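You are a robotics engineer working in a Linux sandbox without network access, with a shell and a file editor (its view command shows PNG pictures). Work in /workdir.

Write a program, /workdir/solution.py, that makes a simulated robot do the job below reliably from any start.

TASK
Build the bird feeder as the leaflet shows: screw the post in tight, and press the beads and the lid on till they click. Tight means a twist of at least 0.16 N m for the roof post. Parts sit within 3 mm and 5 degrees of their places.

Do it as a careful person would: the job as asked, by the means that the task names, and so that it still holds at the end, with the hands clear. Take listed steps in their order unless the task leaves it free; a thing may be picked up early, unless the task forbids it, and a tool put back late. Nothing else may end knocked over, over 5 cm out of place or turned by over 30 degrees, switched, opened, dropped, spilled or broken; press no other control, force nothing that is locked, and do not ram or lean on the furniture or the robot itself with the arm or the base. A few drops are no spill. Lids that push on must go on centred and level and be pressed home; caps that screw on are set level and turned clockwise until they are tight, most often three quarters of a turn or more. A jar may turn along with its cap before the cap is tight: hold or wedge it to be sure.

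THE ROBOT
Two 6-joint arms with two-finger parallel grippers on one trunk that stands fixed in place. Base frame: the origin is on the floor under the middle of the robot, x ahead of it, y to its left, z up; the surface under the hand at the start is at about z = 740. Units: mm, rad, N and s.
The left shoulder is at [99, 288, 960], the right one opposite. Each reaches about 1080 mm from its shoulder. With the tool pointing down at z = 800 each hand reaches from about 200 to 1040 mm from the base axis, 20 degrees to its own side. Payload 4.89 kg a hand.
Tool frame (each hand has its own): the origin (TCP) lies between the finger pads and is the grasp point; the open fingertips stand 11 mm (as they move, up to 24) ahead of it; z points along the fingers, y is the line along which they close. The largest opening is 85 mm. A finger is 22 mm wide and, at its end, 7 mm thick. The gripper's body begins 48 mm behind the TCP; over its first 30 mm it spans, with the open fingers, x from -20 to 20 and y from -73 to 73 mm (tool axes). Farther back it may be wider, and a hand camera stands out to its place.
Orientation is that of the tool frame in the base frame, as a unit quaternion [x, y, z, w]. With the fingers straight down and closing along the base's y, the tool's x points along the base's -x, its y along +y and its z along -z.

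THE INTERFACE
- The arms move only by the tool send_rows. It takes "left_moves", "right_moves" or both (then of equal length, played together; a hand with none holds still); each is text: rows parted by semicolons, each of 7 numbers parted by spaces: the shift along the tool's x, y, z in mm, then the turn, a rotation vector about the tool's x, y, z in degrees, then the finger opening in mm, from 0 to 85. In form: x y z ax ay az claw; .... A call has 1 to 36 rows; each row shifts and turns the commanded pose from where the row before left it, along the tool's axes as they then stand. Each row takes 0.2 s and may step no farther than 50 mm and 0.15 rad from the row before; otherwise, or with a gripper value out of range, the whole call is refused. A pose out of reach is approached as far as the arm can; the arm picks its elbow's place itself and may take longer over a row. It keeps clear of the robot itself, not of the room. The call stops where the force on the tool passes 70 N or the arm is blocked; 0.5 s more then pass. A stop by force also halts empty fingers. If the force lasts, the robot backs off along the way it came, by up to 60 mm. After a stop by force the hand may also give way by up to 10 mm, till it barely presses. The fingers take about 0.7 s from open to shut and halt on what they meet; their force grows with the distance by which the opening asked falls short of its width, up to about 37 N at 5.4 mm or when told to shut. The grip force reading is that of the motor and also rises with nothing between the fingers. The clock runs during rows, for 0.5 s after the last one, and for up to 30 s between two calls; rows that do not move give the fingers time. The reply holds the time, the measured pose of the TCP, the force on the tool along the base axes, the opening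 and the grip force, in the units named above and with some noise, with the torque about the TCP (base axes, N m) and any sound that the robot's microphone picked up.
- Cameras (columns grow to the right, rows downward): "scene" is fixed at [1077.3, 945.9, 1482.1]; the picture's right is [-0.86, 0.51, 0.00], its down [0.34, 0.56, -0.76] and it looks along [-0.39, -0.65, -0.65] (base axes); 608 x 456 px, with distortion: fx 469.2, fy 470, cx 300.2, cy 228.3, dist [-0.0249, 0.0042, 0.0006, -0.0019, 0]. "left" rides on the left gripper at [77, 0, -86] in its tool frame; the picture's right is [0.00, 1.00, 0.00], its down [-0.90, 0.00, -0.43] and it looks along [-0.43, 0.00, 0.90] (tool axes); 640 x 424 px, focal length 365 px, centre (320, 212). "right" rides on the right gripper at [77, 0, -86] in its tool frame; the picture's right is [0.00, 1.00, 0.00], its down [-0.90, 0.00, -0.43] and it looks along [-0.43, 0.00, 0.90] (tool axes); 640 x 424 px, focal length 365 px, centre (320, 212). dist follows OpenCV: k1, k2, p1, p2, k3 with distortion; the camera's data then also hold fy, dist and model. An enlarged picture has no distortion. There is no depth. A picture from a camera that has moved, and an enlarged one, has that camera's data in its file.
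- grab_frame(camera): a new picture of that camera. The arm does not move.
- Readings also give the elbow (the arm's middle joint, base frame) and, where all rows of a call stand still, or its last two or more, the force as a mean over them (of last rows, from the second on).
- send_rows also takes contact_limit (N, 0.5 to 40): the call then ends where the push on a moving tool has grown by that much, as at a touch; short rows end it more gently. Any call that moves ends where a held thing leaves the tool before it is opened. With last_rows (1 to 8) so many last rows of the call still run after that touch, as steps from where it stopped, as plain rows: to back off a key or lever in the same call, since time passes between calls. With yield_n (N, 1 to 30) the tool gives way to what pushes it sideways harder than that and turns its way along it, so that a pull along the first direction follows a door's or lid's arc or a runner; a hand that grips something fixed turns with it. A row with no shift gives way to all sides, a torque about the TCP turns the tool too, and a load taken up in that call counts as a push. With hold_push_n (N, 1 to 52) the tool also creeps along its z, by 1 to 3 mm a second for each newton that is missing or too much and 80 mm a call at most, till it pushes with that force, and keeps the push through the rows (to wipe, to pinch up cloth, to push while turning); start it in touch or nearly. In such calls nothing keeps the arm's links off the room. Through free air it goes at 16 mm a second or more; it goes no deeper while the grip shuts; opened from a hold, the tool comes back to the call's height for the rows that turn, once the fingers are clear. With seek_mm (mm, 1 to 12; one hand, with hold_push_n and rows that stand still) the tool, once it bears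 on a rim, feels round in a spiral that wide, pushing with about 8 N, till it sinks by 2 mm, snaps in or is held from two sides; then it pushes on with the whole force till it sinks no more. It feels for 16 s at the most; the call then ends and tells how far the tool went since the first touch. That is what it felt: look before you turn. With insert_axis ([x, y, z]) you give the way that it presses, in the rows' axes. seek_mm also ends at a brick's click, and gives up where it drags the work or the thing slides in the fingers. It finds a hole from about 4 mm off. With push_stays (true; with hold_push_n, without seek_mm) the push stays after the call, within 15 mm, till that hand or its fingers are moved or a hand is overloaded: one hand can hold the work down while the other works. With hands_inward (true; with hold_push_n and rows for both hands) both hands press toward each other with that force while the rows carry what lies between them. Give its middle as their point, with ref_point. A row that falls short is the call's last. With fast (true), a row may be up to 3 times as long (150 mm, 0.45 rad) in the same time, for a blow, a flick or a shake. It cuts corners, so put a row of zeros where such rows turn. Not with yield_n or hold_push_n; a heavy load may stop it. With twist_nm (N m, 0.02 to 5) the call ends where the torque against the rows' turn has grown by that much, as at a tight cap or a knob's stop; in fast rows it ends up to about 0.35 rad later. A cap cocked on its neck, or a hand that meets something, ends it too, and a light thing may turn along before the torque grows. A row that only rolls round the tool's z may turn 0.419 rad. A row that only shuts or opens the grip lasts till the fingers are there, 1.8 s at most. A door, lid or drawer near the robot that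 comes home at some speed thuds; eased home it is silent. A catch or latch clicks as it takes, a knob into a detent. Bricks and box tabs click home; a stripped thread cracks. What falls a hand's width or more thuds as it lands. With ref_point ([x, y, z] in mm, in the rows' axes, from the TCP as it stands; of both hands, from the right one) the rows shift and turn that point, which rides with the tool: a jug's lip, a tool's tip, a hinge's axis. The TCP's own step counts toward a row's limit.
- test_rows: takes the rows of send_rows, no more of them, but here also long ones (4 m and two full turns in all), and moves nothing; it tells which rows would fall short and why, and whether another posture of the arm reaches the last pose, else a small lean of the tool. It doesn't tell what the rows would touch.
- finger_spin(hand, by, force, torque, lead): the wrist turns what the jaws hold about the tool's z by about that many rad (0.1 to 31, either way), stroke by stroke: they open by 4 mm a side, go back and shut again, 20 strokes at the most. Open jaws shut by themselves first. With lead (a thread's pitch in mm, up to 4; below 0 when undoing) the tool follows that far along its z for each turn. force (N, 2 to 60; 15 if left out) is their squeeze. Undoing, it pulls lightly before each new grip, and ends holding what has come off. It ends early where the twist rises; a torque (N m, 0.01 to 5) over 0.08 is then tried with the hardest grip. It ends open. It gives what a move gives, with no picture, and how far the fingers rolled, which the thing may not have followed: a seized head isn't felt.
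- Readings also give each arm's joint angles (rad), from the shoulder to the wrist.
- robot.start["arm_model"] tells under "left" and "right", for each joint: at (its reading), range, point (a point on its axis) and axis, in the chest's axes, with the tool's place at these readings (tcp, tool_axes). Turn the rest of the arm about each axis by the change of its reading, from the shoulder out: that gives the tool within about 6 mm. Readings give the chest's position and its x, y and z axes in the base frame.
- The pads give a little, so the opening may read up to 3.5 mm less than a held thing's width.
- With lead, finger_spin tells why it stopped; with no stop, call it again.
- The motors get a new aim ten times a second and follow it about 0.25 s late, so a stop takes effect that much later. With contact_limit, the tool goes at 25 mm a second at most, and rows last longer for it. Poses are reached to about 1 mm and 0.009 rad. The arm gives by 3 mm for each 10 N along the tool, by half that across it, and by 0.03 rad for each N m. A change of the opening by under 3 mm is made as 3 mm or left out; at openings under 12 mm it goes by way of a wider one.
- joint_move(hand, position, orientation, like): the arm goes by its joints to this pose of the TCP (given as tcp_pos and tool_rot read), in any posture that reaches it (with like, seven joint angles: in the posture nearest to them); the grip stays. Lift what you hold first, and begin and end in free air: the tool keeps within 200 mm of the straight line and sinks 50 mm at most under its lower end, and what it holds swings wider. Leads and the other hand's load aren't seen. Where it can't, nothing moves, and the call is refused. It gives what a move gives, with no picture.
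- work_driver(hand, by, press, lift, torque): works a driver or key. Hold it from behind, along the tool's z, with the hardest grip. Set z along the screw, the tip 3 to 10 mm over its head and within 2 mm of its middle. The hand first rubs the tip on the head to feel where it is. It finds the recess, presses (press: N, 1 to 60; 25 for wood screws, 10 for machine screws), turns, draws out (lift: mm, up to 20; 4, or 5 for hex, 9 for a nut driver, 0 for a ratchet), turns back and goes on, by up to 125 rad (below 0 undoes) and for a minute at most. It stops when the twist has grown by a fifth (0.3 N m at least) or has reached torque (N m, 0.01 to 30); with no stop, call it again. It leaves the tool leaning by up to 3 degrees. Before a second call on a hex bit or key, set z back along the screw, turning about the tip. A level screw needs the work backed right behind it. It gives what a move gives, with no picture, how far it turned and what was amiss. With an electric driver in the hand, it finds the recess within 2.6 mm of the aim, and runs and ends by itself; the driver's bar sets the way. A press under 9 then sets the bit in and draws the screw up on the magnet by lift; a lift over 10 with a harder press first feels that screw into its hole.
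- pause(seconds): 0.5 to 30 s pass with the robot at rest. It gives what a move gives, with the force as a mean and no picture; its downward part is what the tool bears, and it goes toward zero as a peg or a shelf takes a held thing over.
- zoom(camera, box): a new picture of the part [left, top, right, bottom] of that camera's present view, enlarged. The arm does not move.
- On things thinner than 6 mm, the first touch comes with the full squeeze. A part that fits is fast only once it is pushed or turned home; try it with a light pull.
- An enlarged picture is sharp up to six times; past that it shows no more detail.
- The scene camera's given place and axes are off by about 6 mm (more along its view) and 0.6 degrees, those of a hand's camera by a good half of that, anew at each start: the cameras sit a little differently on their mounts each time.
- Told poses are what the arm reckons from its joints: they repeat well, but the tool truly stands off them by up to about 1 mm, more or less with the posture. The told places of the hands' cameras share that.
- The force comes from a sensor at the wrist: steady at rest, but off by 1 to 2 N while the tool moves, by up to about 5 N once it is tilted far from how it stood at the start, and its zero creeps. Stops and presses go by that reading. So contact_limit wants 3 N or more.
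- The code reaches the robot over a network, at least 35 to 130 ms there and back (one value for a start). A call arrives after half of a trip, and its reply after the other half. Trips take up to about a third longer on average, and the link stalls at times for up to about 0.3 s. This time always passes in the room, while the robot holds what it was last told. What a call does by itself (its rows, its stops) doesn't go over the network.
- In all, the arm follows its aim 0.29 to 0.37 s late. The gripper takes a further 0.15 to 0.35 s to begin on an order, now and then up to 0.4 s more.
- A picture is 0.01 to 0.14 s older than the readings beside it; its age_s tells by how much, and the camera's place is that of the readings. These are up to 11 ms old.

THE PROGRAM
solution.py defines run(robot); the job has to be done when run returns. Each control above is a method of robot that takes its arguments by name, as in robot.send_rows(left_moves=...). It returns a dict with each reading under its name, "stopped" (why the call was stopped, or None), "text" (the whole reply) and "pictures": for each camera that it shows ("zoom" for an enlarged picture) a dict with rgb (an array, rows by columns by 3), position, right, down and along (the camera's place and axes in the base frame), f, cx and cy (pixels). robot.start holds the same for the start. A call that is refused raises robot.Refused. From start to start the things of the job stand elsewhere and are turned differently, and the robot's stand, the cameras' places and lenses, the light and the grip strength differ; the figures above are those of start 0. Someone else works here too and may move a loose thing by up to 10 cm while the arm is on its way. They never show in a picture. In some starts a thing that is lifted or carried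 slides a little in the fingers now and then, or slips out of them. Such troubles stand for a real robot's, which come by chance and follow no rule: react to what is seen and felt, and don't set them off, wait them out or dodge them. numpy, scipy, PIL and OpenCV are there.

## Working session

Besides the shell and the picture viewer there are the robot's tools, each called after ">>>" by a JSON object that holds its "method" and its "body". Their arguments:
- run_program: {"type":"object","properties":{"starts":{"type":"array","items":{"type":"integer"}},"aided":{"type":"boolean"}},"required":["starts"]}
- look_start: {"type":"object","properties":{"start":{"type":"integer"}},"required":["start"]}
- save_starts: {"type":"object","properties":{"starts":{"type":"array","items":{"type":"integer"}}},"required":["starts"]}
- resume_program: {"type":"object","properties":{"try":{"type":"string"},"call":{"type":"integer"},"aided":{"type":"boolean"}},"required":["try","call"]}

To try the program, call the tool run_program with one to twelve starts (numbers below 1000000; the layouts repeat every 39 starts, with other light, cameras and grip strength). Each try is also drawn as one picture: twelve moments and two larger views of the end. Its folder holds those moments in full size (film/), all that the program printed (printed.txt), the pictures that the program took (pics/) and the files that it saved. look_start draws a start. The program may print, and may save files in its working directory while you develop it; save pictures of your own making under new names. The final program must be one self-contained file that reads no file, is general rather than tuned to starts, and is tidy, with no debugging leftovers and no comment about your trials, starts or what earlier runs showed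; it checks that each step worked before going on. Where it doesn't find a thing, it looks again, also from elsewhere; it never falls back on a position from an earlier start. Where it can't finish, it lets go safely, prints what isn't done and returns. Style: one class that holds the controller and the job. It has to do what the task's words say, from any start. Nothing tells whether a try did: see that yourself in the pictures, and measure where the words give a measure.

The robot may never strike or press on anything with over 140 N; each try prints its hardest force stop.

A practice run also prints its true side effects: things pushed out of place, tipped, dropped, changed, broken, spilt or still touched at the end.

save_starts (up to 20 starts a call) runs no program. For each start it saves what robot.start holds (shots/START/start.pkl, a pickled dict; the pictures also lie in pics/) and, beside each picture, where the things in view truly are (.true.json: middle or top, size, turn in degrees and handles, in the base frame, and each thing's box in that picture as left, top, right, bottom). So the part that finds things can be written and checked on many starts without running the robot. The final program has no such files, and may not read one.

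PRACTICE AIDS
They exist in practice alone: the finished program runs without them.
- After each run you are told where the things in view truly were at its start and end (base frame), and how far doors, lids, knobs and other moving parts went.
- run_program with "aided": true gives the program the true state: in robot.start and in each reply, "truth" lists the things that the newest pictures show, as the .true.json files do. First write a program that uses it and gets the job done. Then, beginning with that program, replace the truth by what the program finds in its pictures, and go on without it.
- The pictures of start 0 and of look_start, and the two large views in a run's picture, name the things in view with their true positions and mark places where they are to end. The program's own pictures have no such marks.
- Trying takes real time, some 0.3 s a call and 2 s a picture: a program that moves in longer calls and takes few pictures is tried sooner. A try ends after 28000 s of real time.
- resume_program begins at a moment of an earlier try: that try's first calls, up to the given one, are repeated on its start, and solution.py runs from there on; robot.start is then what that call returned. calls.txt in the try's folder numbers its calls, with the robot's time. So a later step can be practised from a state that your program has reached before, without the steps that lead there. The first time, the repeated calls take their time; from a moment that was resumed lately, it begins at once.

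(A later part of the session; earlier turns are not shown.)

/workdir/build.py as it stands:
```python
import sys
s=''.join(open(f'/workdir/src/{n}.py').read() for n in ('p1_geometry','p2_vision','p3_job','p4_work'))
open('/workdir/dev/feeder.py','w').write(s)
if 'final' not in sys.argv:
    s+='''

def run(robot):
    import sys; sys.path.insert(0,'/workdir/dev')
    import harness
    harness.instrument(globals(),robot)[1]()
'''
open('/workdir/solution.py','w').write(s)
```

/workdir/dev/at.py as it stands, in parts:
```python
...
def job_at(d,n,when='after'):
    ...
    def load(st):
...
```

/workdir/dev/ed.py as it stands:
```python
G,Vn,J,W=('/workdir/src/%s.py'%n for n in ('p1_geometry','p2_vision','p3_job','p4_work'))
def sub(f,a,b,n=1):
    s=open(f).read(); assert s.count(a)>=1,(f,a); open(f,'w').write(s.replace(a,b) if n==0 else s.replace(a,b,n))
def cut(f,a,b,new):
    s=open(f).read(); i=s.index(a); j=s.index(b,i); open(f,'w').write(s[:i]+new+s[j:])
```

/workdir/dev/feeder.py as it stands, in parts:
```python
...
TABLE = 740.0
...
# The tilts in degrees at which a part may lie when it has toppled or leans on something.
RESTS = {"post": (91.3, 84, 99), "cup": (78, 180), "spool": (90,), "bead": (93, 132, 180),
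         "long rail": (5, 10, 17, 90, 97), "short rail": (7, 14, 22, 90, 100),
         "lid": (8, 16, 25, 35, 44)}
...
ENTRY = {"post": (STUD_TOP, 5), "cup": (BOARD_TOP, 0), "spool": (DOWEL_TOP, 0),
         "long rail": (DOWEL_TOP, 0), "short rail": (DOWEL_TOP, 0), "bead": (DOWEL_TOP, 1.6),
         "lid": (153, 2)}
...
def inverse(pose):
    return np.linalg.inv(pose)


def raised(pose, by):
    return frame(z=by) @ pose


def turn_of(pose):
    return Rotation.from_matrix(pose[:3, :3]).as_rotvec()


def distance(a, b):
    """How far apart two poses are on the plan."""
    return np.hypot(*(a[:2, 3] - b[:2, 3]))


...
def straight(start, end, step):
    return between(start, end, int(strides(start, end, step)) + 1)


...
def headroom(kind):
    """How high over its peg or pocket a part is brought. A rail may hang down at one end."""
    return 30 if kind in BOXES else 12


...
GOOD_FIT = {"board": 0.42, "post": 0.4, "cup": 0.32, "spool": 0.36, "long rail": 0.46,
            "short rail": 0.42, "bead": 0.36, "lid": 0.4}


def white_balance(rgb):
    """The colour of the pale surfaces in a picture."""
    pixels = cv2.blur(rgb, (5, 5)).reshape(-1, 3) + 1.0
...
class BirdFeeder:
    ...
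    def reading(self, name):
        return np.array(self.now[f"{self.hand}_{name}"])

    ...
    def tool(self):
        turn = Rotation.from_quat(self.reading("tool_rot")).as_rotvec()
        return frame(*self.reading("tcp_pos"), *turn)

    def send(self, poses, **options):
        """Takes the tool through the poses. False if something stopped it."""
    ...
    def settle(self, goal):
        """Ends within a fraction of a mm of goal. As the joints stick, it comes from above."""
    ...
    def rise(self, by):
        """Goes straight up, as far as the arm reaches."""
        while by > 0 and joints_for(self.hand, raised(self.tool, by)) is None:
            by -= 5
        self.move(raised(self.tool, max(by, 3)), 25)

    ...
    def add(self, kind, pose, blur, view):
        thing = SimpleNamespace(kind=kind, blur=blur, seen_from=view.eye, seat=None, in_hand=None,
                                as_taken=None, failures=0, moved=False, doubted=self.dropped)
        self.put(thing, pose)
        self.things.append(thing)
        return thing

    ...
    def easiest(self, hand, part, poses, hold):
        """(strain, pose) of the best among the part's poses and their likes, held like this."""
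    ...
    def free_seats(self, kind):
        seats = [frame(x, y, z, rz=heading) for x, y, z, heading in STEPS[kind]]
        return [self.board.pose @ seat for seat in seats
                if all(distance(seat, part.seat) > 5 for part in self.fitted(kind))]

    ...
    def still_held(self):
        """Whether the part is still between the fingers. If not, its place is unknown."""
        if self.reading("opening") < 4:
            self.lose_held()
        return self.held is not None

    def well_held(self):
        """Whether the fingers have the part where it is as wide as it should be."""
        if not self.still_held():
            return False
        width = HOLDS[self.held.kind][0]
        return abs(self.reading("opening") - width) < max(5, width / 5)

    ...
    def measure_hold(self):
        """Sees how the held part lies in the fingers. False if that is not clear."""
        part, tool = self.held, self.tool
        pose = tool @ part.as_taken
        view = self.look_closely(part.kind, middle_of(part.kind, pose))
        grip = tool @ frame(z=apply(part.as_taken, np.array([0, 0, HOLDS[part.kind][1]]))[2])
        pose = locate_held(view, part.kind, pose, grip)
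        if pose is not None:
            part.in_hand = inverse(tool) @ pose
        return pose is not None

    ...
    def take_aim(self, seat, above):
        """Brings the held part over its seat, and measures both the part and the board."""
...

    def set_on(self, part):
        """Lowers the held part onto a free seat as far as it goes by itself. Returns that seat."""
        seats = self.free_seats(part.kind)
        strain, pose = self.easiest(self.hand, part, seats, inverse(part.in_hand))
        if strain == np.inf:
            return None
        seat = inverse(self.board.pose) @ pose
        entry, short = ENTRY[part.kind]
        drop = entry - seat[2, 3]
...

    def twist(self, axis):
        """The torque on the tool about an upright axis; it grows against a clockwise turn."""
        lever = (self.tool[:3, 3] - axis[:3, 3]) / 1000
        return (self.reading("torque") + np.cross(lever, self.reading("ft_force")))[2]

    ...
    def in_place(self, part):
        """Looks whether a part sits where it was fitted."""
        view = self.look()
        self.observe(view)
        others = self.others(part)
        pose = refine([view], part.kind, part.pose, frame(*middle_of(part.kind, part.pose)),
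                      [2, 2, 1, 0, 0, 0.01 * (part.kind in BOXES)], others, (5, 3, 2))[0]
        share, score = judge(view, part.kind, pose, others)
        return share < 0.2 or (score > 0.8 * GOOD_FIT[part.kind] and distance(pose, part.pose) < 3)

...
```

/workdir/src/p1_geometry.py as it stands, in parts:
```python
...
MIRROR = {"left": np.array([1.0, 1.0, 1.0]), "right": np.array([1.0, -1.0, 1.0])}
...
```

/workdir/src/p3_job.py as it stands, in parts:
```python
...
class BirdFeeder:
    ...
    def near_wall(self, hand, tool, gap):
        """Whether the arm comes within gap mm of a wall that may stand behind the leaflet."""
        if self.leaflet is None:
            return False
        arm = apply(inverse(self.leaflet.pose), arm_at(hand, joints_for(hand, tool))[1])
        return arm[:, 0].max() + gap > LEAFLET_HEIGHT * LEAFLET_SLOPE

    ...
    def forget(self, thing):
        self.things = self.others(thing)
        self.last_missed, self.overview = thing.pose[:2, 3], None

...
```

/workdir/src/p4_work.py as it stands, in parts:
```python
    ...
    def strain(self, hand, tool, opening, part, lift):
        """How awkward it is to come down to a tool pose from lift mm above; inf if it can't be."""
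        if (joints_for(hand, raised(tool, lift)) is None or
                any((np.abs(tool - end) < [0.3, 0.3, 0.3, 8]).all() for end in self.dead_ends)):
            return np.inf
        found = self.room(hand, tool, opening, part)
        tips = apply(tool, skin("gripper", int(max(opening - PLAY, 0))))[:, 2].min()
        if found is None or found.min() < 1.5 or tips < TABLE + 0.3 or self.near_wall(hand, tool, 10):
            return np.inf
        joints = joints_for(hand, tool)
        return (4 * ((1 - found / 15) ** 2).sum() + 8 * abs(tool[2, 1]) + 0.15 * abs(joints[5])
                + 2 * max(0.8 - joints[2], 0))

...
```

```bash
cd /workdir; python3 - <<'E'
import sys; sys.path.insert(0,'dev')
from ed import *
sub(W,'''        if found is None or found.min() < 1.5 or tips < TABLE + 0.3 or self.near_wall(hand, tool, 10):
''','''        if (found is None or found.min() < 1.5 or tips < TABLE + 0.3
                or self.near_wall(hand, tool, 10)):
''')
cut(W,'    def set_on(self, part):','    def twist(self, axis):','''    def sink(self, goal, drop):
        """Lowers the held part from over its peg or pocket: gently, more firmly, then feeling for
        the way in. True if it gets as near to goal as it should."""
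        kind, left = self.held.kind, self.tool[2, 3] - goal[2, 3]
        short, slack = ENTRY[kind][1], 1.4 if kind == "cup" else 2.5    # a cup can perch on the rim
        heights = np.r_[drop + 2:drop - 4:-1, drop - 4:short + 7:-3, short + 5:short - 9:-1]
        for force in (4, 10, None):
            if force is None:
                self.send([self.tool] * 2, hold_push_n=10, seek_mm=4,
                          insert_axis=(-self.tool[2, :3]).tolist())
            else:
                self.send([raised(self.tool, height - left) for height in heights if height < left],
                          contact_limit=force)
            left = self.tool[2, 3] - goal[2, 3]
            if not self.still_held() or left < short + slack:
                return self.held is not None and left > short - 5
        return False

    def set_on(self, part):
        """Lowers the held part onto a free seat as far as it goes by itself. Returns that seat."""
        seats = self.free_seats(part.kind)
        strain, pose = self.easiest(self.hand, part, seats, inverse(part.in_hand))
        if strain == np.inf:
            return None
        seat = inverse(self.board.pose) @ pose
        drop = ENTRY[part.kind][0] - seat[2, 3]
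        for _ in range(5):
            if not self.take_aim(seat, drop + headroom(part.kind)):
                if self.held is not None and self.well_held():
                    self.dead_ends.append(pose @ inverse(part.in_hand))
                return None
            goal = self.board.pose @ seat @ inverse(part.in_hand)
            self.settle(raised(goal, drop + 3))
            slid = abs(self.reading("opening") - part.measured_width) > 0.25
            if self.still_held() and not slid and self.sink(goal, drop):
                return seat
            if self.held is None:
                return None
            self.rise(drop + 8 + goal[2, 3] - self.tool[2, 3])
        return None

''')
sub(W,'''            part.in_hand = inverse(tool) @ pose
        return''','''            part.in_hand, part.measured_width = inverse(tool) @ pose, self.reading("opening")
        return''')
sub(J,'''                                as_taken=None, failures=0, moved=False, doubted=self.dropped)''','''                                as_taken=None, measured_width=None, failures=0, moved=False,
                                doubted=self.dropped)''')
sub(W,'''        return share < 0.2 or (score > 0.8 * GOOD_FIT[part.kind] and distance(pose, part.pose) < 3)''',
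'''        return share < 0.2 or (score > WELL_SEATED[part.kind] and distance(pose, part.pose) < 3)''')
sub(Vn,'''            "short rail": 0.42, "bead": 0.36, "lid": 0.4}
''','''            "short rail": 0.42, "bead": 0.36, "lid": 0.4}
# The least score at which a part that has just been let go counts as sitting straight.
WELL_SEATED = {"post": 0.32, "cup": 0.5, "spool": 0.3, "long rail": 0.5, "short rail": 0.4,
               "bead": 0.29, "lid": 0.4}
''')
sub(G,'''"cup": (78, 180), "spool": (90,), "bead": (93, 132, 180),
         "long rail"''','''"cup": (10, 78, 180), "spool": (90,), "bead": (93, 132, 180),
         "long rail"''')
E
grep -n "RESTS" src/*.py; awk 'length>100{print FILENAME": "FNR}' src/*.py
python3 build.py; cd dev; cat > t_lf.py <<'E'
import glob,pickle,os,numpy as np
from feeder import *
n=0
for d in sorted(glob.glob('/workdir/runs/0[3-9][0-9]_*')):
    if not os.path.exists(d+'/states.pkl') or os.path.exists(d+'/resumed.pkl'): continue
    S=pickle.load(open(d+'/states.pkl','rb'))
    P=[(s['n'],t[1]) for s in S for t in s['after']['things'] if t[0]=='leaflet']
    if not P: print(d,'none'); continue
    b=inverse(P[-1][1]); n+=1
    e=[(abs((b@p)[0,3]),abs(np.degrees(turn_of(b@p)[2])),k) for k,p in P]
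    if max(x[0] for x in e)>12 or max(x[1] for x in e)>4: print(d[-11:],np.round(max(e),0),np.round(max(e,key=lambda x:x[1])))
print(n)
E
python3 t_lf.py
```

```text
src/p1_geometry.py:41:RESTS = {"post": (91.3, 84, 99), "cup": (10, 78, 180), "spool": (90,), "bead": (93, 132, 180),
src/p2_vision.py:397:            yield "post", [standing, resting("post", middle, RESTS["post"][0], heading)], 15
src/p2_vision.py:474:    for level, tilt in product(levels, (0, *RESTS[kind])):
src/p4_work.py:100:        poses = self.open_poses(part, [resting(kind, spot, RESTS[kind][0], heading * DEG)
030_start19 [10.  5.  7.] [10.  5.  7.]
031_start14 [14.  1.  6.] [14.  1.  6.]
033_start14 [15.  1.  6.] [15.  1.  6.]
035_start14 [12.  1.  6.] [12.  1.  6.]
036_start45 [13.  2.  7.] [13.  2.  7.]
045_start27 [17.  4.  6.] [17.  4.  6.]
48_start105 [39.  4.  6.] [39.  4.  6.]
048_start67 [4. 4. 5.] [4. 4. 5.]
92
```

```bash
cd /workdir; sed -i 's/"cup": (10, 78, 180)/"cup": (78, 180, 10)/' src/p1_geometry.py; python3 build.py; cd dev; python3 - <<'E'
from at import *
j=job_at('048_start72',150,'after')
cups=[t for t in j.things if t.kind=='cup']; c=min(cups,key=lambda t:t.pose[0,3]); print(c.pose[:3,3])
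j.forget(c)
j.parked={h for h in MIRROR if h!=j.hand}; j.dropped=True
pickle.dump({k:v for k,v in j.__dict__.items() if k!='robot'},open('/workdir/tmp/resume.pkl','wb'))
E
grep -n "^ *150\b" ../runs/048_start72/calls.txt | cut -c1-200; head -3 ../runs/048_start72/calls.txt | cut -c1-200
```

```text
[649.59853389 114.0343751  751.        ]
150:150 424.5 s grab_frame
1 8.3 s send_rows
2 11.4 s send_rows
3 11.4 s grab_frame
```

>>> {"method": "resume_program", "body": {"try": "048_start72", "call": 150}}

```text
start 72: the program ran to its end; ended at 1119 s after 278 calls; force stops 0; side effects: none; picture: runs/049_start72/film.png
truly, at the start (base frame, mm): feeder board middle [682.0, 145.0, 780.0], turned -135.0 degrees; seed cup middle [992.0, 420.0, 763.0], turned 76.0 degrees; seed cup middle [913.0, 463.0, 763.0], turned -108.0 degrees; thread spool middle [698.0, -6.0, 754.0], turned 168.0 degrees; thread spool middle [564.0, 268.0, 754.0], turned 39.0 degrees; thread spool middle [475.0, 202.0, 754.0], turned -94.0 degrees; thread spool middle [512.0, 44.0, 754.0], turned -149.0 degrees; long rail middle [605.0, 8.0, 746.0], turned -45.0 degrees; long rail middle [461.0, 92.0, 746.0], turned -136.0 degrees; short rail middle [532.0, -104.0, 746.0], turned 97.0 degrees; short rail middle [512.0, -216.0, 746.0], turned 139.0 degrees; roof post middle [668.0, 297.0, 807.0], turned -135.0 degrees; wooden bead middle [655.0, 393.0, 751.0], turned 159.0 degrees; wooden bead middle [743.0, 20.0, 751.0], turned 85.0 degrees; wooden bead middle [338.0, 65.0, 751.0], turned -123.0 degrees; wooden bead middle [603.0, 242.0, 751.0], turned -33.0 degrees
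truly, at the end (base frame, mm): feeder board middle [685.0, 142.0, 780.0], turned -135.0 degrees; seed cup middle [718.0, 175.0, 774.0], turned -47.0 degrees; seed cup middle [651.0, 110.0, 774.0], turned -94.0 degrees; thread spool middle [664.0, 43.0, 772.0], turned 133.0 degrees; thread spool middle [585.0, 121.0, 772.0], turned 23.0 degrees; thread spool middle [706.0, 241.0, 772.0], turned 106.0 degrees; long rail middle [723.0, 103.0, 792.0], turned 45.0 degrees; long rail middle [646.0, 182.0, 792.0], turned -135.0 degrees; short rail middle [624.0, 82.0, 804.0], turned 135.0 degrees; short rail middle [745.0, 203.0, 804.0], turned 135.0 degrees; roof post middle [685.0, 142.0, 826.0], turned -143.0 degrees; wooden bead middle [664.0, 43.0, 821.0], turned 57.0 degrees; wooden bead middle [586.0, 121.0, 821.0], turned -139.0 degrees; wooden bead middle [706.0, 241.0, 821.0], turned -62.0 degrees; pot lid middle [685.0, 142.0, 907.0], turned 34.0 degrees
The bird feeder is built.
```

```bash
cd /workdir; awk '/do_step cup/,/do_step spool/' runs/049_start72/log.txt | cut -c1-200; python3 dev/summ.py 049
```

```text
>do_step cup
 >search f
  >overlook [649.6, 114.03, 740.0] 0 480
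   >park
   #1 l t429 n17  p[513.5, 183.6, 1082.5] F[0.6, 0.3, -0.6] T-0.01 o84.8 
   #2 grab_frame
 <search True #2 (1.7s)
 >search f
  >find_fallen cup
  <find_fallen False #2 (0.0s)
  >overlook [649.6, 114.03, 740.0] 0 480
   >park
   #3 l t432 n6  p[514.4, 184.3, 1082.7] F[0.7, 0.1, -0.1] T-0.01 o84.8 
   #4 grab_frame
  >find_fallen cup
  <find_fallen False #4 (0.0s)
  >overlook [1013.7, 434.48, 740.0] 0 480
   >park
   #5 l t438 n16  p[860.6, 431.6, 1082.8] F[0.3, -0.1, -0.5] T0.0 o84.8 
   #6 grab_frame
  >find_fallen cup
  <find_fallen False #6 (0.0s)
  >overlook [556.03, -268.23, 740.0] 0 480
   >park
   #7 l t446 n23  p[467.5, -144.7, 1080.2] F[0.6, 0.9, 0.2] T-0.02 o84.8 
   #8 grab_frame
   >add leaflet <817.3 36.7 740.0 y-42.0 t0.0> 0.15 view
  >find_fallen cup
  <find_fallen False #8 (0.0s)
  >overlook [325.67, 68.55, 740.0] 0 480
   >park
   #9 l t451 n17  p[235.8, 191.2, 1082.5] F[0.3, -0.1, 0.6] T0.01 o84.8 
   #10 grab_frame
  >find_fallen cup
  <find_fallen False #10 (0.0s)
  >overlook [658.49, 405.34, 740.0] 0 480
   >park
   #11 l t456 n14  p[504.9, 409.8, 1082.8] F[0.0, 0.2, -0.4] T-0.01 o84.8 
   #12 grab_frame
  >find_fallen cup
   >examine cup [652.1, 115.29, 773.0]
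    >park
    #13 l t461 n16  p[603.2, 141.0, 925.6] F[0.2, 0.2, 0.0] T-0.01 o84.8 
    #14 zoom
    #15 l t466 n22  p[649.8, 96.7, 872.0] F[-0.5, -0.2, -0.8] T-0.04 o84.8 
    #16 zoom
    #17 l t473 n30  p[649.3, 172.2, 924.8] F[1.0, 0.6, 0.5] T-0.01 o84.8 
    #18 zoom
    >add cup <651.2 112.6 758.7 y-144.5 t11.3> 0.00 view
   <examine True #18 cup [648, 110, 781] t11 (15.3s)
  <find_fallen True #18 (15.4s)
 <search True #18 (24.1s)
 >mount_part cup<651.2 112.6 758.7 y-144.5 t11.3>
  >fetch left cup<651.2 112.6 758.7 y-144.5 t11.3> f [21]
   >plan left cup<651.2 112.6 758.7 y-144.5 t11.3> [<649.5 114.1 751.0 y44.6 t0.0>] [21]
   <plan [<651.2 112.6 758.7 y6.0 t11.3>,<-5.7 0.0 51.8 y0.0 t152.0>] #18 (0.6s)
   >park
   #19 l t495 n21  p[637.1, 106.1, 863.8] F[-1.2, -0.3, -1.2] T-0.05 o58.0 
   #20 grab_frame
   #21 l t499 n12 {'contact_limit': 6} p[633.4, 106.4, 808.1] F[-1.2, -1.1, -1.0] T0.03 o58.0 
   #22 l t501 n1  p[633.3, 106.4, 808.2] F[-1.3, -1.0, -0.8] T0.01 o48.0 
   #23 l t502 n3  p[633.6, 106.4, 848.4] F[-1.5, -0.9, -2.3] T-0.02 o48.0 
  <fetch True #23 (1.8s)
  >set_on cup<647.4 112.6 758.7 y6.0 t11.3>
   >take_aim <-46.5 0.0 11.0 y-30.0 t0.0> 19.00
    #24 l t506 n15  p[643.3, 112.3, 821.0] F[-1.2, -0.5, -2.0] T-0.03 o48.0 
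    >measure_hold
     #25 zoom
    <measure_hold True cup d[0.25, 0.27, 4.43] rot[-0.1, -1.4, 0.1] (0.4s)
    #26 grab_frame
   <take_aim True board<682.6 146.7 740.0 y44.7 t0.0> (1.1s)
   #27 l t509 n4  p[642.2, 112.2, 816.4] F[-1.1, -0.1, -1.8] T-0.05 o48.0 
   #28 l t510 n4  p[643.7, 112.5, 816.7] F[-1.5, -0.2, -1.7] T-0.04 o48.0 
   #29 l t512 n4  p[643.0, 111.3, 816.3] F[-1.2, -0.4, -1.7] T-0.03 o48.0 
   #30 l t513 n4  p[643.5, 112.6, 816.8] F[-1.1, -0.5, -1.7] T-0.02 o48.0 
   #31 l t515 n20 {'contact_limit': 4} p[643.8, 112.4, 814.8] F[-1.0, -0.5, -0.5] T-0.03 o48.0 stopped in row 5 (left hand): the force on the tool changed by as much as was asked; the commanded pose n
   #32 l t517 n19 {'contact_limit': 10} p[643.1, 112.0, 814.5] F[-1.4, -0.8, -0.7] T-0.02 o48.0 stopped in row 10 (left hand): the force on the tool changed by as much as was asked; the commanded pose
   #33 l t534 n2 {'hold_push_n': 10, 'seek_mm': 4, 'insert_axis': [0.4498283040842132, -0.004508579797363854, 0.893103672343212]} p[644.4, 108.3, 812.6] F[-1.1, -2.7, 7.2] T-0.04 o48.0 the left tool w
   #34 l t536 n2  p[644.4, 108.5, 817.3] F[-1.0, -0.4, -1.8] T-0.04 o48.0 
   >take_aim <-46.5 0.0 11.0 y-30.0 t0.0> 19.00
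    #35 l t539 n13  p[642.5, 111.8, 825.4] F[-0.8, -1.0, -1.5] T0.0 o48.0 
    >measure_hold
     #36 zoom
    <measure_hold True cup d[-10.4, -0.06, 6.86] rot[0.0, -10.9, -0.0] (0.4s)
    #37 grab_frame
   <take_aim True board<684.4 143.1 740.0 y45.1 t0.0> (1.2s)
   #38 l t542 n5  p[643.9, 107.9, 820.9] F[-1.1, -0.1, -1.0] T-0.03 o48.0 
   #39 l t544 n20 {'contact_limit': 4} p[644.4, 107.8, 815.1] F[-0.6, -0.5, 0.0] T-0.01 o48.0 stopped in row 11 (left hand): the force on the tool changed by as much as was asked; the commanded pose n
   #40 l t547 n14 {'contact_limit': 10} p[644.9, 107.8, 814.9] F[-1.4, -1.0, 0.9] T0.01 o48.0 stopped in row 8 (left hand): the force on the tool changed by as much as was asked; the commanded pose no
   #41 l t557 n2 {'hold_push_n': 10, 'seek_mm': 4, 'insert_axis': [0.2689171151086769, 0.007338505842587363, 0.9631353651141801]} p[647.2, 108.1, 809.3] F[-1.6, -0.8, -0.2] T-0.01 o48.0 the left tool 
  <set_on <-46.5 0.0 11.0 y-30.0 t0.0> #41 (2.4s)
  #42 l t558 n1  p[647.4, 108.2, 809.2] F[-0.8, -0.1, -0.6] T-0.02 o57.6 
  #43 l t560 n4  p[647.5, 108.3, 864.4] F[-0.8, -0.1, -1.1] T-0.04 o57.6 
  >in_place cup<651.6 110.2 751.0 y15.1 t0.0>
   #44 grab_frame
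  <in_place True board<684.3 143.6 740.0 y45.1 t0.0> (1.1s)
 <mount_part True #44 (5.3s)
<do_step None #44 (31.0s)
>do_step spool
049_start72 END cpu 105 | seek cup#33[1.1,-3.7,-1.7] #33 l t534 n2 {'hold_push_n': 10, 'seek_; seek cup#41[3.2,-0.1,-5.8] | The bird feeder is built.
```

>>> {"method": "run_program", "body": {"starts": [72,76,248,106,115,154,94,95,96,97,98,99]}}

```text
start 72: the program ran to its end; ended at 937 s after 370 calls; force stops 0; side effects: none; picture: runs/050_start72/film.png
truly, at the start (base frame, mm): feeder board middle [682.0, 145.0, 780.0], turned -135.0 degrees; seed cup middle [992.0, 420.0, 763.0], turned 76.0 degrees; seed cup middle [913.0, 463.0, 763.0], turned -108.0 degrees; thread spool middle [698.0, -6.0, 754.0], turned 168.0 degrees; thread spool middle [564.0, 268.0, 754.0], turned 39.0 degrees; thread spool middle [475.0, 202.0, 754.0], turned -94.0 degrees; thread spool middle [512.0, 44.0, 754.0], turned -149.0 degrees; long rail middle [605.0, 8.0, 746.0], turned -45.0 degrees; long rail middle [461.0, 92.0, 746.0], turned -136.0 degrees; short rail middle [532.0, -104.0, 746.0], turned 97.0 degrees; short rail middle [512.0, -216.0, 746.0], turned 139.0 degrees; roof post middle [668.0, 297.0, 807.0], turned -135.0 degrees; wooden bead middle [655.0, 393.0, 751.0], turned 159.0 degrees; wooden bead middle [743.0, 20.0, 751.0], turned 85.0 degrees; wooden bead middle [338.0, 65.0, 751.0], turned -123.0 degrees; wooden bead middle [603.0, 242.0, 751.0], turned -33.0 degrees
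truly, at the end (base frame, mm): feeder board middle [685.0, 147.0, 780.0], turned -135.0 degrees; seed cup middle [719.0, 180.0, 774.0], turned 17.0 degrees; seed cup middle [653.0, 115.0, 774.0], turned -104.0 degrees; thread spool middle [664.0, 48.0, 772.0], turned 138.0 degrees; thread spool middle [586.0, 126.0, 772.0], turned 5.0 degrees; thread spool middle [707.0, 246.0, 772.0], turned 106.0 degrees; long rail middle [724.0, 108.0, 792.0], turned 45.0 degrees; long rail middle [647.0, 186.0, 792.0], turned -135.0 degrees; short rail middle [624.0, 87.0, 804.0], turned 135.0 degrees; short rail middle [746.0, 207.0, 804.0], turned 134.0 degrees; roof post middle [685.0, 147.0, 826.0], turned -143.0 degrees; wooden bead middle [707.0, 246.0, 821.0], turned 99.0 degrees; wooden bead middle [663.0, 48.0, 821.0], turned 61.0 degrees; wooden bead middle [784.0, 168.0, 821.0], turned -139.0 degrees; wooden bead middle [586.0, 126.0, 821.0], turned -63.0 degrees; pot lid middle [685.0, 147.0, 908.0], turned 36.0 degrees
The bird feeder is built.

start 76: the program ran to its end; ended at 1202 s after 438 calls; force stops 0; side effects: none; picture: runs/050_start76/film.png
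truly, at the start (base frame, mm): feeder board middle [685.0, -180.0, 780.0], turned -180.0 degrees; seed cup middle [843.0, -78.0, 763.0], turned 146.0 degrees; seed cup middle [894.0, -289.0, 763.0], turned 19.0 degrees; thread spool middle [731.0, -44.0, 754.0], turned -158.0 degrees; thread spool middle [607.0, -37.0, 754.0], turned -151.0 degrees; thread spool middle [403.0, -261.0, 754.0], turned 108.0 degrees; thread spool middle [435.0, -10.0, 754.0], turned -108.0 degrees; long rail middle [531.0, -193.0, 746.0], turned -102.0 degrees; long rail middle [462.0, -206.0, 746.0], turned -94.0 degrees; short rail middle [369.0, -127.0, 746.0], turned 98.0 degrees; short rail middle [354.0, -375.0, 746.0], turned -74.0 degrees; roof post middle [774.0, -310.0, 755.0], turned 41.0 degrees; wooden bead middle [879.0, -163.0, 751.0], turned -25.0 degrees; wooden bead middle [908.0, 1.0, 751.0], turned 9.0 degrees; wooden bead middle [316.0, -106.0, 751.0], turned -138.0 degrees; wooden bead middle [527.0, 5.0, 751.0], turned 161.0 degrees
truly, at the end (base frame, mm): feeder board middle [686.0, -181.0, 780.0], turned 179.0 degrees; seed cup middle [732.0, -181.0, 774.0], turned -87.0 degrees; seed cup middle [639.0, -181.0, 774.0], turned 48.0 degrees; thread spool middle [771.0, -127.0, 772.0], turned -84.0 degrees; thread spool middle [601.0, -126.0, 772.0], turned 118.0 degrees; thread spool middle [599.0, -236.0, 772.0], turned 172.0 degrees; thread spool middle [770.0, -237.0, 772.0], turned -19.0 degrees; long rail middle [684.0, -237.0, 792.0], turned 179.0 degrees; long rail middle [687.0, -127.0, 792.0], turned 179.0 degrees; short rail middle [600.0, -180.0, 804.0], turned 90.0 degrees; short rail middle [770.0, -183.0, 804.0], turned 89.0 degrees; roof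 post middle [686.0, -181.0, 826.0], turned -178.0 degrees; wooden bead middle [771.0, -127.0, 821.0], turned 50.0 degrees; wooden bead middle [770.0, -237.0, 821.0], turned 81.0 degrees; wooden bead middle [600.0, -236.0, 821.0], turned -75.0 degrees; wooden bead middle [601.0, -126.0, 821.0], turned -141.0 degrees
The bird feeder is built.

start 248: the program ran to its end; ended at 1335 s after 481 calls; force stops 0; side effects: none; picture: runs/050_start248/film.png
truly, at the start (base frame, mm): feeder board middle [894.0, -122.0, 780.0], turned -82.0 degrees; seed cup middle [648.0, -12.0, 763.0], turned -177.0 degrees; seed cup middle [695.0, 81.0, 763.0], turned -58.0 degrees; thread spool middle [741.0, -206.0, 754.0], turned -47.0 degrees; thread spool middle [887.0, -462.0, 754.0], turned 120.0 degrees; thread spool middle [740.0, -137.0, 754.0], turned 98.0 degrees; thread spool middle [823.0, -447.0, 754.0], turned 89.0 degrees; long rail middle [661.0, -314.0, 746.0], turned 91.0 degrees; long rail middle [908.0, -338.0, 746.0], turned -7.0 degrees; short rail middle [942.0, -398.0, 746.0], turned -4.0 degrees; short rail middle [988.0, -475.0, 746.0], turned -27.0 degrees; roof post middle [742.0, 190.0, 754.0], turned 63.0 degrees; wooden bead middle [783.0, 294.0, 751.0], turned 73.0 degrees; wooden bead middle [734.0, -338.0, 751.0], turned 24.0 degrees; wooden bead middle [769.0, -422.0, 751.0], turned 31.0 degrees; wooden bead middle [688.0, -160.0, 751.0], turned 154.0 degrees
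truly, at the end (base frame, mm): feeder board middle [863.0, -131.0, 780.0], turned -84.0 degrees; seed cup middle [868.0, -177.0, 774.0], turned -142.0 degrees; seed cup middle [858.0, -85.0, 774.0], turned -139.0 degrees; thread spool middle [800.0, -53.0, 772.0], turned -2.0 degrees; thread spool middle [909.0, -42.0, 772.0], turned -166.0 degrees; thread spool middle [817.0, -221.0, 772.0], turned 119.0 degrees; long rail middle [917.0, -126.0, 792.0], turned 96.0 degrees; long rail middle [808.0, -137.0, 792.0], turned 96.0 degrees; short rail middle [871.0, -216.0, 804.0], turned 6.0 degrees; short rail middle [854.0, -47.0, 804.0], turned 6.0 degrees; roof post middle [863.0, -131.0, 826.0], turned 176.0 degrees; wooden bead middle [909.0, -41.0, 821.0], turned 32.0 degrees; wooden bead middle [799.0, -52.0, 821.0], turned 52.0 degrees; wooden bead middle [816.0, -221.0, 821.0], turned 145.0 degrees; pot lid middle [863.0, -131.0, 908.0], turned -114.0 degrees
The bird feeder is built.

start 106: the program ran to its end; ended at 1206 s after 448 calls; force stops 0; side effects: none; picture: runs/050_start106/film.png
truly, at the start (base frame, mm): feeder board middle [670.0, -182.0, 780.0], turned -179.0 degrees; seed cup middle [937.0, 6.0, 763.0], turned 10.0 degrees; seed cup middle [1022.0, 27.0, 763.0], turned 143.0 degrees; thread spool middle [770.0, -30.0, 754.0], turned 83.0 degrees; thread spool middle [709.0, -21.0, 754.0], turned -50.0 degrees; thread spool middle [637.0, -70.0, 754.0], turned 123.0 degrees; thread spool middle [498.0, 15.0, 754.0], turned 51.0 degrees; long rail middle [508.0, -188.0, 746.0], turned -90.0 degrees; long rail middle [430.0, -195.0, 746.0], turned -98.0 degrees; short rail middle [467.0, -35.0, 746.0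], turned 178.0 degrees; short rail middle [323.0, -69.0, 746.0], turned 69.0 degrees; roof post middle [826.0, -144.0, 754.0], turned -9.0 degrees; wooden bead middle [819.0, -277.0, 751.0], turned -111.0 degrees; wooden bead middle [911.0, -67.0, 751.0], turned 6.0 degrees; wooden bead middle [642.0, 42.0, 751.0], turned -76.0 degrees; wooden bead middle [636.0, -293.0, 751.0], turned 31.0 degrees
truly, at the end (base frame, mm): feeder board middle [669.0, -181.0, 780.0], turned -179.0 degrees; seed cup middle [623.0, -182.0, 774.0], turned 16.0 degrees; seed cup middle [715.0, -180.0, 774.0], turned -82.0 degrees; thread spool middle [756.0, -235.0, 772.0], turned -6.0 degrees; thread spool middle [754.0, -125.0, 772.0], turned 9.0 degrees; thread spool middle [584.0, -127.0, 772.0], turned -11.0 degrees; thread spool middle [585.0, -237.0, 772.0], turned 84.0 degrees; long rail middle [670.0, -236.0, 792.0], turned -179.0 degrees; long rail middle [668.0, -126.0, 792.0], turned -179.0 degrees; short rail middle [585.0, -183.0, 804.0], turned -89.0 degrees; short rail middle [754.0, -179.0, 804.0], turned 91.0 degrees; roof post middle [669.0, -181.0, 826.0], turned 166.0 degrees; wooden bead middle [755.0, -235.0, 821.0], turned -27.0 degrees; wooden bead middle [754.0, -125.0, 821.0], turned 70.0 degrees; wooden bead middle [584.0, -128.0, 821.0], turned -15.0 degrees; wooden bead middle [585.0, -238.0, 821.0], turned -162.0 degrees
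The bird feeder is built.

start 115: the program ran to its end; ended at 1208 s after 423 calls; force stops 0; side effects: none; picture: runs/050_start115/film.png
truly, at the start (base frame, mm): feeder board middle [685.0, -180.0, 780.0], turned -180.0 degrees; seed cup middle [843.0, -78.0, 763.0], turned 146.0 degrees; seed cup middle [894.0, -289.0, 763.0], turned 19.0 degrees; thread spool middle [731.0, -44.0, 754.0], turned -158.0 degrees; thread spool middle [607.0, -37.0, 754.0], turned -151.0 degrees; thread spool middle [403.0, -261.0, 754.0], turned 108.0 degrees; thread spool middle [435.0, -10.0, 754.0], turned -108.0 degrees; long rail middle [531.0, -193.0, 746.0], turned -102.0 degrees; long rail middle [462.0, -206.0, 746.0], turned -94.0 degrees; short rail middle [369.0, -127.0, 746.0], turned 98.0 degrees; short rail middle [354.0, -375.0, 746.0], turned -74.0 degrees; roof post middle [774.0, -310.0, 755.0], turned 41.0 degrees; wooden bead middle [879.0, -163.0, 751.0], turned -25.0 degrees; wooden bead middle [908.0, 1.0, 751.0], turned 9.0 degrees; wooden bead middle [316.0, -106.0, 751.0], turned -138.0 degrees; wooden bead middle [527.0, 5.0, 751.0], turned 161.0 degrees
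truly, at the end (base frame, mm): feeder board middle [686.0, -182.0, 780.0], turned 180.0 degrees; seed cup middle [640.0, -181.0, 774.0], turned 161.0 degrees; seed cup middle [732.0, -182.0, 774.0], turned -147.0 degrees; thread spool middle [771.0, -126.0, 772.0], turned -97.0 degrees; thread spool middle [601.0, -126.0, 772.0], turned 86.0 degrees; thread spool middle [601.0, -237.0, 772.0], turned 171.0 degrees; thread spool middle [772.0, -237.0, 772.0], turned -18.0 degrees; long rail middle [685.0, -236.0, 792.0], turned -180.0 degrees; long rail middle [687.0, -126.0, 792.0], turned 180.0 degrees; short rail middle [601.0, -181.0, 804.0], turned 90.0 degrees; short rail middle [771.0, -182.0, 804.0], turned 90.0 degrees; roof post middle [686.0, -182.0, 826.0], turned -180.0 degrees; wooden bead middle [771.0, -127.0, 821.0], turned 51.0 degrees; wooden bead middle [771.0, -237.0, 821.0], turned 70.0 degrees; wooden bead middle [601.0, -237.0, 821.0], turned -75.0 degrees; wooden bead middle [601.0, -127.0, 821.0], turned -140.0 degrees
The bird feeder is built.

start 154: the program ran to its end; ended at 1358 s after 449 calls; force stops 0; side effects: none; picture: runs/050_start154/film.png
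truly, at the start (base frame, mm): feeder board middle [685.0, -180.0, 780.0], turned -180.0 degrees; seed cup middle [843.0, -78.0, 763.0], turned 146.0 degrees; seed cup middle [894.0, -289.0, 763.0], turned 19.0 degrees; thread spool middle [731.0, -44.0, 754.0], turned -158.0 degrees; thread spool middle [607.0, -37.0, 754.0], turned -151.0 degrees; thread spool middle [403.0, -261.0, 754.0], turned 108.0 degrees; thread spool middle [435.0, -10.0, 754.0], turned -108.0 degrees; long rail middle [531.0, -193.0, 746.0], turned -102.0 degrees; long rail middle [462.0, -206.0, 746.0], turned -94.0 degrees; short rail middle [369.0, -127.0, 746.0], turned 98.0 degrees; short rail middle [354.0, -375.0, 746.0], turned -74.0 degrees; roof post middle [774.0, -310.0, 755.0], turned 41.0 degrees; wooden bead middle [879.0, -163.0, 751.0], turned -25.0 degrees; wooden bead middle [908.0, 1.0, 751.0], turned 9.0 degrees; wooden bead middle [316.0, -106.0, 751.0], turned -138.0 degrees; wooden bead middle [527.0, 5.0, 751.0], turned 161.0 degrees
truly, at the end (base frame, mm): feeder board middle [679.0, -184.0, 780.0], turned 178.0 degrees; seed cup middle [632.0, -181.0, 774.0], turned 158.0 degrees; seed cup middle [725.0, -185.0, 774.0], turned -149.0 degrees; thread spool middle [766.0, -132.0, 772.0], turned -99.0 degrees; thread spool middle [596.0, -125.0, 772.0], turned 117.0 degrees; thread spool middle [592.0, -235.0, 772.0], turned 171.0 degrees; thread spool middle [761.0, -242.0, 772.0], turned -21.0 degrees; long rail middle [677.0, -238.0, 792.0], turned 178.0 degrees; long rail middle [680.0, -129.0, 792.0], turned 178.0 degrees; short rail middle [594.0, -180.0, 804.0], turned 88.0 degrees; short rail middle [764.0, -188.0, 804.0], turned 88.0 degrees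; roof post middle [679.0, -184.0, 826.0], turned 179.0 degrees; wooden bead middle [766.0, -132.0, 821.0], turned 49.0 degrees; wooden bead middle [788.0, -20.0, 751.0], turned -150.0 degrees; wooden bead middle [591.0, -235.0, 821.0], turned -78.0 degrees; wooden bead middle [596.0, -125.0, 821.0], turned -115.0 degrees
Stopped: a bead could not be fitted. Not fitted: bead, lid.

start 94: the program ran to its end; ended at 1103 s after 399 calls; force stops 0; side effects: none; picture: runs/050_start94/film.png
truly, at the start (base frame, mm): feeder board middle [685.0, 221.0, 780.0], turned -137.0 degrees; seed cup middle [782.0, 444.0, 763.0], turned -89.0 degrees; seed cup middle [675.0, 467.0, 763.0], turned -63.0 degrees; thread spool middle [414.0, 56.0, 754.0], turned -139.0 degrees; thread spool middle [541.0, 359.0, 754.0], turned -56.0 degrees; thread spool middle [467.0, 195.0, 754.0], turned 163.0 degrees; thread spool middle [625.0, -143.0, 754.0], turned 62.0 degrees; long rail middle [594.0, 85.0, 746.0], turned -55.0 degrees; long rail middle [558.0, 36.0, 746.0], turned -48.0 degrees; short rail middle [513.0, -6.0, 746.0], turned 121.0 degrees; short rail middle [312.0, 125.0, 746.0], turned -145.0 degrees; roof post middle [560.0, 302.0, 754.0], turned 124.0 degrees; wooden bead middle [881.0, 640.0, 751.0], turned -79.0 degrees; wooden bead middle [656.0, 348.0, 751.0], turned 44.0 degrees; wooden bead middle [468.0, 129.0, 751.0], turned 135.0 degrees; wooden bead middle [755.0, 353.0, 751.0], turned 114.0 degrees
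truly, at the end (base frame, mm): feeder board middle [685.0, 221.0, 780.0], turned -137.0 degrees; seed cup middle [650.0, 188.0, 774.0], turned -90.0 degrees; seed cup middle [719.0, 254.0, 774.0], turned 113.0 degrees; thread spool middle [785.0, 239.0, 772.0], turned -145.0 degrees; thread spool middle [586.0, 203.0, 772.0], turned -83.0 degrees; thread spool middle [661.0, 123.0, 772.0], turned 115.0 degrees; thread spool middle [710.0, 320.0, 772.0], turned 15.0 degrees; long rail middle [722.0, 181.0, 792.0], turned 44.0 degrees; long rail middle [648.0, 261.0, 792.0], turned 43.0 degrees; short rail middle [623.0, 163.0, 804.0], turned 133.0 degrees; short rail middle [747.0, 280.0, 804.0], turned 134.0 degrees; roof post middle [685.0, 221.0, 826.0], turned 161.0 degrees; wooden bead middle [661.0, 123.0, 821.0], turned -155.0 degrees; wooden bead middle [709.0, 319.0, 821.0], turned 28.0 degrees; wooden bead middle [586.0, 203.0, 821.0], turned 104.0 degrees; wooden bead middle [785.0, 239.0, 821.0], turned 21.0 degrees
The bird feeder is built.

start 95: the program ran to its end; ended at 954 s after 371 calls; force stops 0; side effects: none; picture: runs/050_start95/film.png
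truly, at the start (base frame, mm): feeder board middle [753.0, 216.0, 780.0], turned -135.0 degrees; seed cup middle [790.0, 393.0, 763.0], turned 124.0 degrees; seed cup middle [852.0, 487.0, 763.0], turned 142.0 degrees; thread spool middle [410.0, 50.0, 754.0], turned -151.0 degrees; thread spool middle [637.0, 280.0, 754.0], turned 9.0 degrees; thread spool middle [464.0, 98.0, 754.0], turned -111.0 degrees; thread spool middle [540.0, 195.0, 754.0], turned -85.0 degrees; long rail middle [645.0, 109.0, 746.0], turned -32.0 degrees; long rail middle [598.0, 66.0, 746.0], turned -46.0 degrees; short rail middle [719.0, -98.0, 746.0], turned 146.0 degrees; short rail middle [552.0, 9.0, 746.0], turned 166.0 degrees; roof post middle [712.0, 432.0, 807.0], turned 171.0 degrees; wooden bead middle [552.0, 261.0, 751.0], turned -52.0 degrees; wooden bead middle [827.0, 127.0, 751.0], turned -33.0 degrees; wooden bead middle [618.0, 353.0, 751.0], turned 162.0 degrees; wooden bead middle [481.0, 241.0, 751.0], turned -179.0 degrees
truly, at the end (base frame, mm): feeder board middle [753.0, 215.0, 780.0], turned -135.0 degrees; seed cup middle [786.0, 247.0, 774.0], turned 21.0 degrees; thread spool middle [853.0, 235.0, 772.0], turned -150.0 degrees; thread spool middle [654.0, 194.0, 772.0], turned -6.0 degrees; thread spool middle [776.0, 313.0, 772.0], turned -156.0 degrees; thread spool middle [732.0, 116.0, 772.0], turned -129.0 degrees; long rail middle [715.0, 254.0, 792.0], turned 45.0 degrees; long rail middle [792.0, 175.0, 792.0], turned 45.0 degrees; short rail middle [814.0, 275.0, 804.0], turned 134.0 degrees; short rail middle [693.0, 155.0, 804.0], turned 134.0 degrees; roof post middle [753.0, 215.0, 826.0], turned 160.0 degrees; wooden bead middle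 [775.0, 314.0, 821.0], turned -98.0 degrees; wooden bead middle [732.0, 116.0, 821.0], turned -65.0 degrees; wooden bead middle [654.0, 194.0, 821.0], turned 117.0 degrees; wooden bead middle [852.0, 236.0, 821.0], turned 137.0 degrees; pot lid middle [753.0, 215.0, 907.0], turned -134.0 degrees
The bird feeder is built.

start 96: the program ran to its end; ended at 1080 s after 384 calls; force stops 0; side effects: bf bead0 on the floor; picture: runs/050_start96/film.png
truly, at the start (base frame, mm): feeder board middle [645.0, 201.0, 780.0], turned -38.0 degrees; seed cup middle [833.0, 525.0, 763.0], turned -133.0 degrees; seed cup middle [932.0, 613.0, 763.0], turned 58.0 degrees; thread spool middle [578.0, -172.0, 754.0], turned -93.0 degrees; thread spool middle [533.0, -90.0, 754.0], turned 127.0 degrees; thread spool middle [415.0, 49.0, 754.0], turned -41.0 degrees; thread spool middle [285.0, 85.0, 754.0], turned -38.0 degrees; long rail middle [556.0, 93.0, 746.0], turned -46.0 degrees; long rail middle [398.0, 177.0, 746.0], turned 37.0 degrees; short rail middle [798.0, 133.0, 746.0], turned 43.0 degrees; short rail middle [493.0, 33.0, 746.0], turned -40.0 degrees; roof post middle [748.0, 372.0, 754.0], turned 146.0 degrees; wooden bead middle [697.0, 424.0, 751.0], turned -121.0 degrees; wooden bead middle [633.0, 400.0, 751.0], turned 26.0 degrees; wooden bead middle [474.0, 122.0, 751.0], turned 128.0 degrees; wooden bead middle [652.0, 476.0, 751.0], turned 138.0 degrees
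truly, at the end (base frame, mm): feeder board middle [645.0, 202.0, 780.0], turned -38.0 degrees; seed cup middle [609.0, 230.0, 774.0], turned -156.0 degrees; seed cup middle [682.0, 172.0, 774.0], turned 155.0 degrees; thread spool middle [747.0, 193.0, 772.0], turned -11.0 degrees; thread spool middle [679.0, 106.0, 772.0], turned -121.0 degrees; thread spool middle [544.0, 210.0, 772.0], turned -47.0 degrees; thread spool middle [611.0, 297.0, 772.0], turned -91.0 degrees; long rail middle [612.0, 158.0, 792.0], turned -38.0 degrees; long rail middle [679.0, 245.0, 792.0], turned -38.0 degrees; short rail middle [713.0, 150.0, 804.0], turned 52.0 degrees; short rail middle [578.0, 253.0, 804.0], turned 52.0 degrees; roof post middle [645.0, 202.0, 826.0], turned -125.0 degrees; wooden bead middle [633.0, 400.0, 751.0], turned 26.0 degrees; wooden bead middle [474.0, 122.0, 751.0], turned 128.0 degrees; wooden bead middle [651.0, 478.0, 751.0], turned 135.0 degrees; pot lid middle [961.0, 421.0, 764.0], turned -124.0 degrees
Stopped: a bead is not to be seen. Not fitted: bead, lid.

start 97: the program ran to its end; ended at 1002 s after 385 calls; force stops 0; side effects: none; picture: runs/050_start97/film.png
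truly, at the start (base frame, mm): feeder board middle [728.0, 255.0, 780.0], turned -136.0 degrees; seed cup middle [891.0, 654.0, 763.0], turned 122.0 degrees; seed cup middle [706.0, 444.0, 763.0], turned 41.0 degrees; thread spool middle [452.0, 184.0, 754.0], turned -16.0 degrees; thread spool middle [595.0, 275.0, 754.0], turned -111.0 degrees; thread spool middle [504.0, 74.0, 754.0], turned 11.0 degrees; thread spool middle [388.0, 224.0, 754.0], turned -71.0 degrees; long rail middle [596.0, 140.0, 746.0], turned -56.0 degrees; long rail middle [583.0, 74.0, 746.0], turned -45.0 degrees; short rail middle [536.0, -27.0, 746.0], turned -40.0 degrees; short rail middle [463.0, -36.0, 746.0], turned -37.0 degrees; roof post middle [817.0, 567.0, 754.0], turned -11.0 degrees; wooden bead middle [862.0, 231.0, 751.0], turned 48.0 degrees; wooden bead middle [519.0, 273.0, 751.0], turned 3.0 degrees; wooden bead middle [633.0, 436.0, 751.0], turned 0.0 degrees; wooden bead middle [456.0, 108.0, 751.0], turned 14.0 degrees
truly, at the end (base frame, mm): feeder board middle [727.0, 254.0, 780.0], turned -135.0 degrees; seed cup middle [761.0, 285.0, 774.0], turned -13.0 degrees; seed cup middle [695.0, 220.0, 774.0], turned 46.0 degrees; thread spool middle [749.0, 353.0, 772.0], turned -76.0 degrees; thread spool middle [627.0, 233.0, 772.0], turned -96.0 degrees; thread spool middle [826.0, 275.0, 772.0], turned -90.0 degrees; long rail middle [688.0, 293.0, 792.0], turned 45.0 degrees; long rail middle [766.0, 214.0, 792.0], turned 45.0 degrees; short rail middle [667.0, 193.0, 804.0], turned -45.0 degrees; short rail middle [787.0, 313.0, 804.0], turned -46.0 degrees; roof post middle [727.0, 254.0, 826.0], turned 162.0 degrees; wooden bead middle [826.0, 274.0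, 821.0], turned 48.0 degrees; wooden bead middle [628.0, 233.0, 821.0], turned -43.0 degrees; wooden bead middle [749.0, 352.0, 821.0], turned -61.0 degrees; wooden bead middle [705.0, 155.0, 821.0], turned -2.0 degrees; pot lid middle [727.0, 254.0, 907.0], turned 103.0 degrees
The bird feeder is built.

start 98: the program ran to its end; ended at 948 s after 377 calls; force stops 0; side effects: none; picture: runs/050_start98/film.png
truly, at the start (base frame, mm): feeder board middle [695.0, 315.0, 780.0], turned 128.0 degrees; seed cup middle [634.0, 557.0, 763.0], turned 85.0 degrees; seed cup middle [877.0, 703.0, 763.0], turned 37.0 degrees; thread spool middle [555.0, 285.0, 754.0], turned 82.0 degrees; thread spool middle [319.0, 150.0, 754.0], turned -130.0 degrees; thread spool middle [407.0, 264.0, 754.0], turned -70.0 degrees; thread spool middle [589.0, 234.0, 754.0], turned -163.0 degrees; long rail middle [580.0, 158.0, 746.0], turned -56.0 degrees; long rail middle [517.0, 128.0, 746.0], turned -44.0 degrees; short rail middle [520.0, 57.0, 746.0], turned -41.0 degrees; short rail middle [589.0, -94.0, 746.0], turned 160.0 degrees; roof post middle [729.0, 600.0, 752.0], turned 33.0 degrees; wooden bead middle [582.0, 432.0, 751.0], turned -83.0 degrees; wooden bead middle [773.0, 646.0, 751.0], turned 58.0 degrees; wooden bead middle [801.0, 395.0, 751.0], turned 58.0 degrees; wooden bead middle [432.0, 68.0, 751.0], turned -49.0 degrees
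truly, at the end (base frame, mm): feeder board middle [697.0, 316.0, 780.0], turned 127.0 degrees; seed cup middle [669.0, 354.0, 774.0], turned 32.0 degrees; seed cup middle [724.0, 278.0, 774.0], turned 104.0 degrees; thread spool middle [704.0, 214.0, 772.0], turned 148.0 degrees; thread spool middle [792.0, 281.0, 772.0], turned -78.0 degrees; thread spool middle [690.0, 417.0, 772.0], turned -14.0 degrees; thread spool middle [602.0, 350.0, 772.0], turned 163.0 degrees; long rail middle [653.0, 283.0, 792.0], turned -53.0 degrees; long rail middle [741.0, 348.0, 792.0], turned -53.0 degrees; short rail middle [747.0, 248.0, 804.0], turned 37.0 degrees; short rail middle [646.0, 384.0, 804.0], turned -143.0 degrees; roof post middle [697.0, 316.0, 826.0], turned 134.0 degrees; wooden bead middle [602.0, 351.0, 821.0], turned -17.0 degrees; wooden bead middle [792.0, 281.0, 821.0], turned 61.0 degrees; wooden bead middle [689.0, 417.0, 821.0], turned 79.0 degrees; wooden bead middle [704.0, 215.0, 821.0], turned 18.0 degrees
The bird feeder is built.

start 99: the program ran to its end; ended at 1128 s after 400 calls; force stops 0; side effects: none; picture: runs/050_start99/film.png
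truly, at the start (base frame, mm): feeder board middle [698.0, 127.0, 780.0], turned -132.0 degrees; seed cup middle [791.0, 275.0, 763.0], turned -14.0 degrees; seed cup middle [756.0, 461.0, 763.0], turned -14.0 degrees; thread spool middle [735.0, 312.0, 754.0], turned -69.0 degrees; thread spool middle [607.0, 275.0, 754.0], turned 20.0 degrees; thread spool middle [532.0, 203.0, 754.0], turned 132.0 degrees; thread spool middle [345.0, 79.0, 754.0], turned -7.0 degrees; long rail middle [720.0, -7.0, 746.0], turned 45.0 degrees; long rail middle [496.0, 52.0, 746.0], turned -50.0 degrees; short rail middle [448.0, 0.0, 746.0], turned -37.0 degrees; short rail middle [544.0, -150.0, 746.0], turned -8.0 degrees; roof post middle [851.0, 101.0, 754.0], turned 122.0 degrees; wooden bead middle [638.0, 339.0, 751.0], turned 94.0 degrees; wooden bead middle [903.0, 197.0, 751.0], turned 146.0 degrees; wooden bead middle [497.0, 167.0, 751.0], turned -27.0 degrees; wooden bead middle [381.0, -42.0, 751.0], turned -97.0 degrees
truly, at the end (base frame, mm): feeder board middle [698.0, 128.0, 780.0], turned -133.0 degrees; seed cup middle [730.0, 162.0, 774.0], turned -116.0 degrees; seed cup middle [666.0, 94.0, 774.0], turned -16.0 degrees; thread spool middle [796.0, 154.0, 772.0], turned -112.0 degrees; thread spool middle [599.0, 104.0, 772.0], turned 8.0 degrees; thread spool middle [716.0, 228.0, 772.0], turned 59.0 degrees; thread spool middle [680.0, 29.0, 772.0], turned -35.0 degrees; long rail middle [738.0, 90.0, 792.0], turned 47.0 degrees; long rail middle [658.0, 166.0, 792.0], turned 47.0 degrees; short rail middle [640.0, 66.0, 804.0], turned -43.0 degrees; short rail middle [755.0, 191.0, 804.0], turned -43.0 degrees; roof post middle [698.0, 128.0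, 826.0], turned 153.0 degrees; wooden bead middle [716.0, 228.0, 821.0], turned 51.0 degrees; wooden bead middle [796.0, 153.0, 821.0], turned 103.0 degrees; wooden bead middle [600.0, 104.0, 821.0], turned -59.0 degrees; wooden bead middle [680.0, 29.0, 821.0], turned -96.0 degrees
The bird feeder is built.
```

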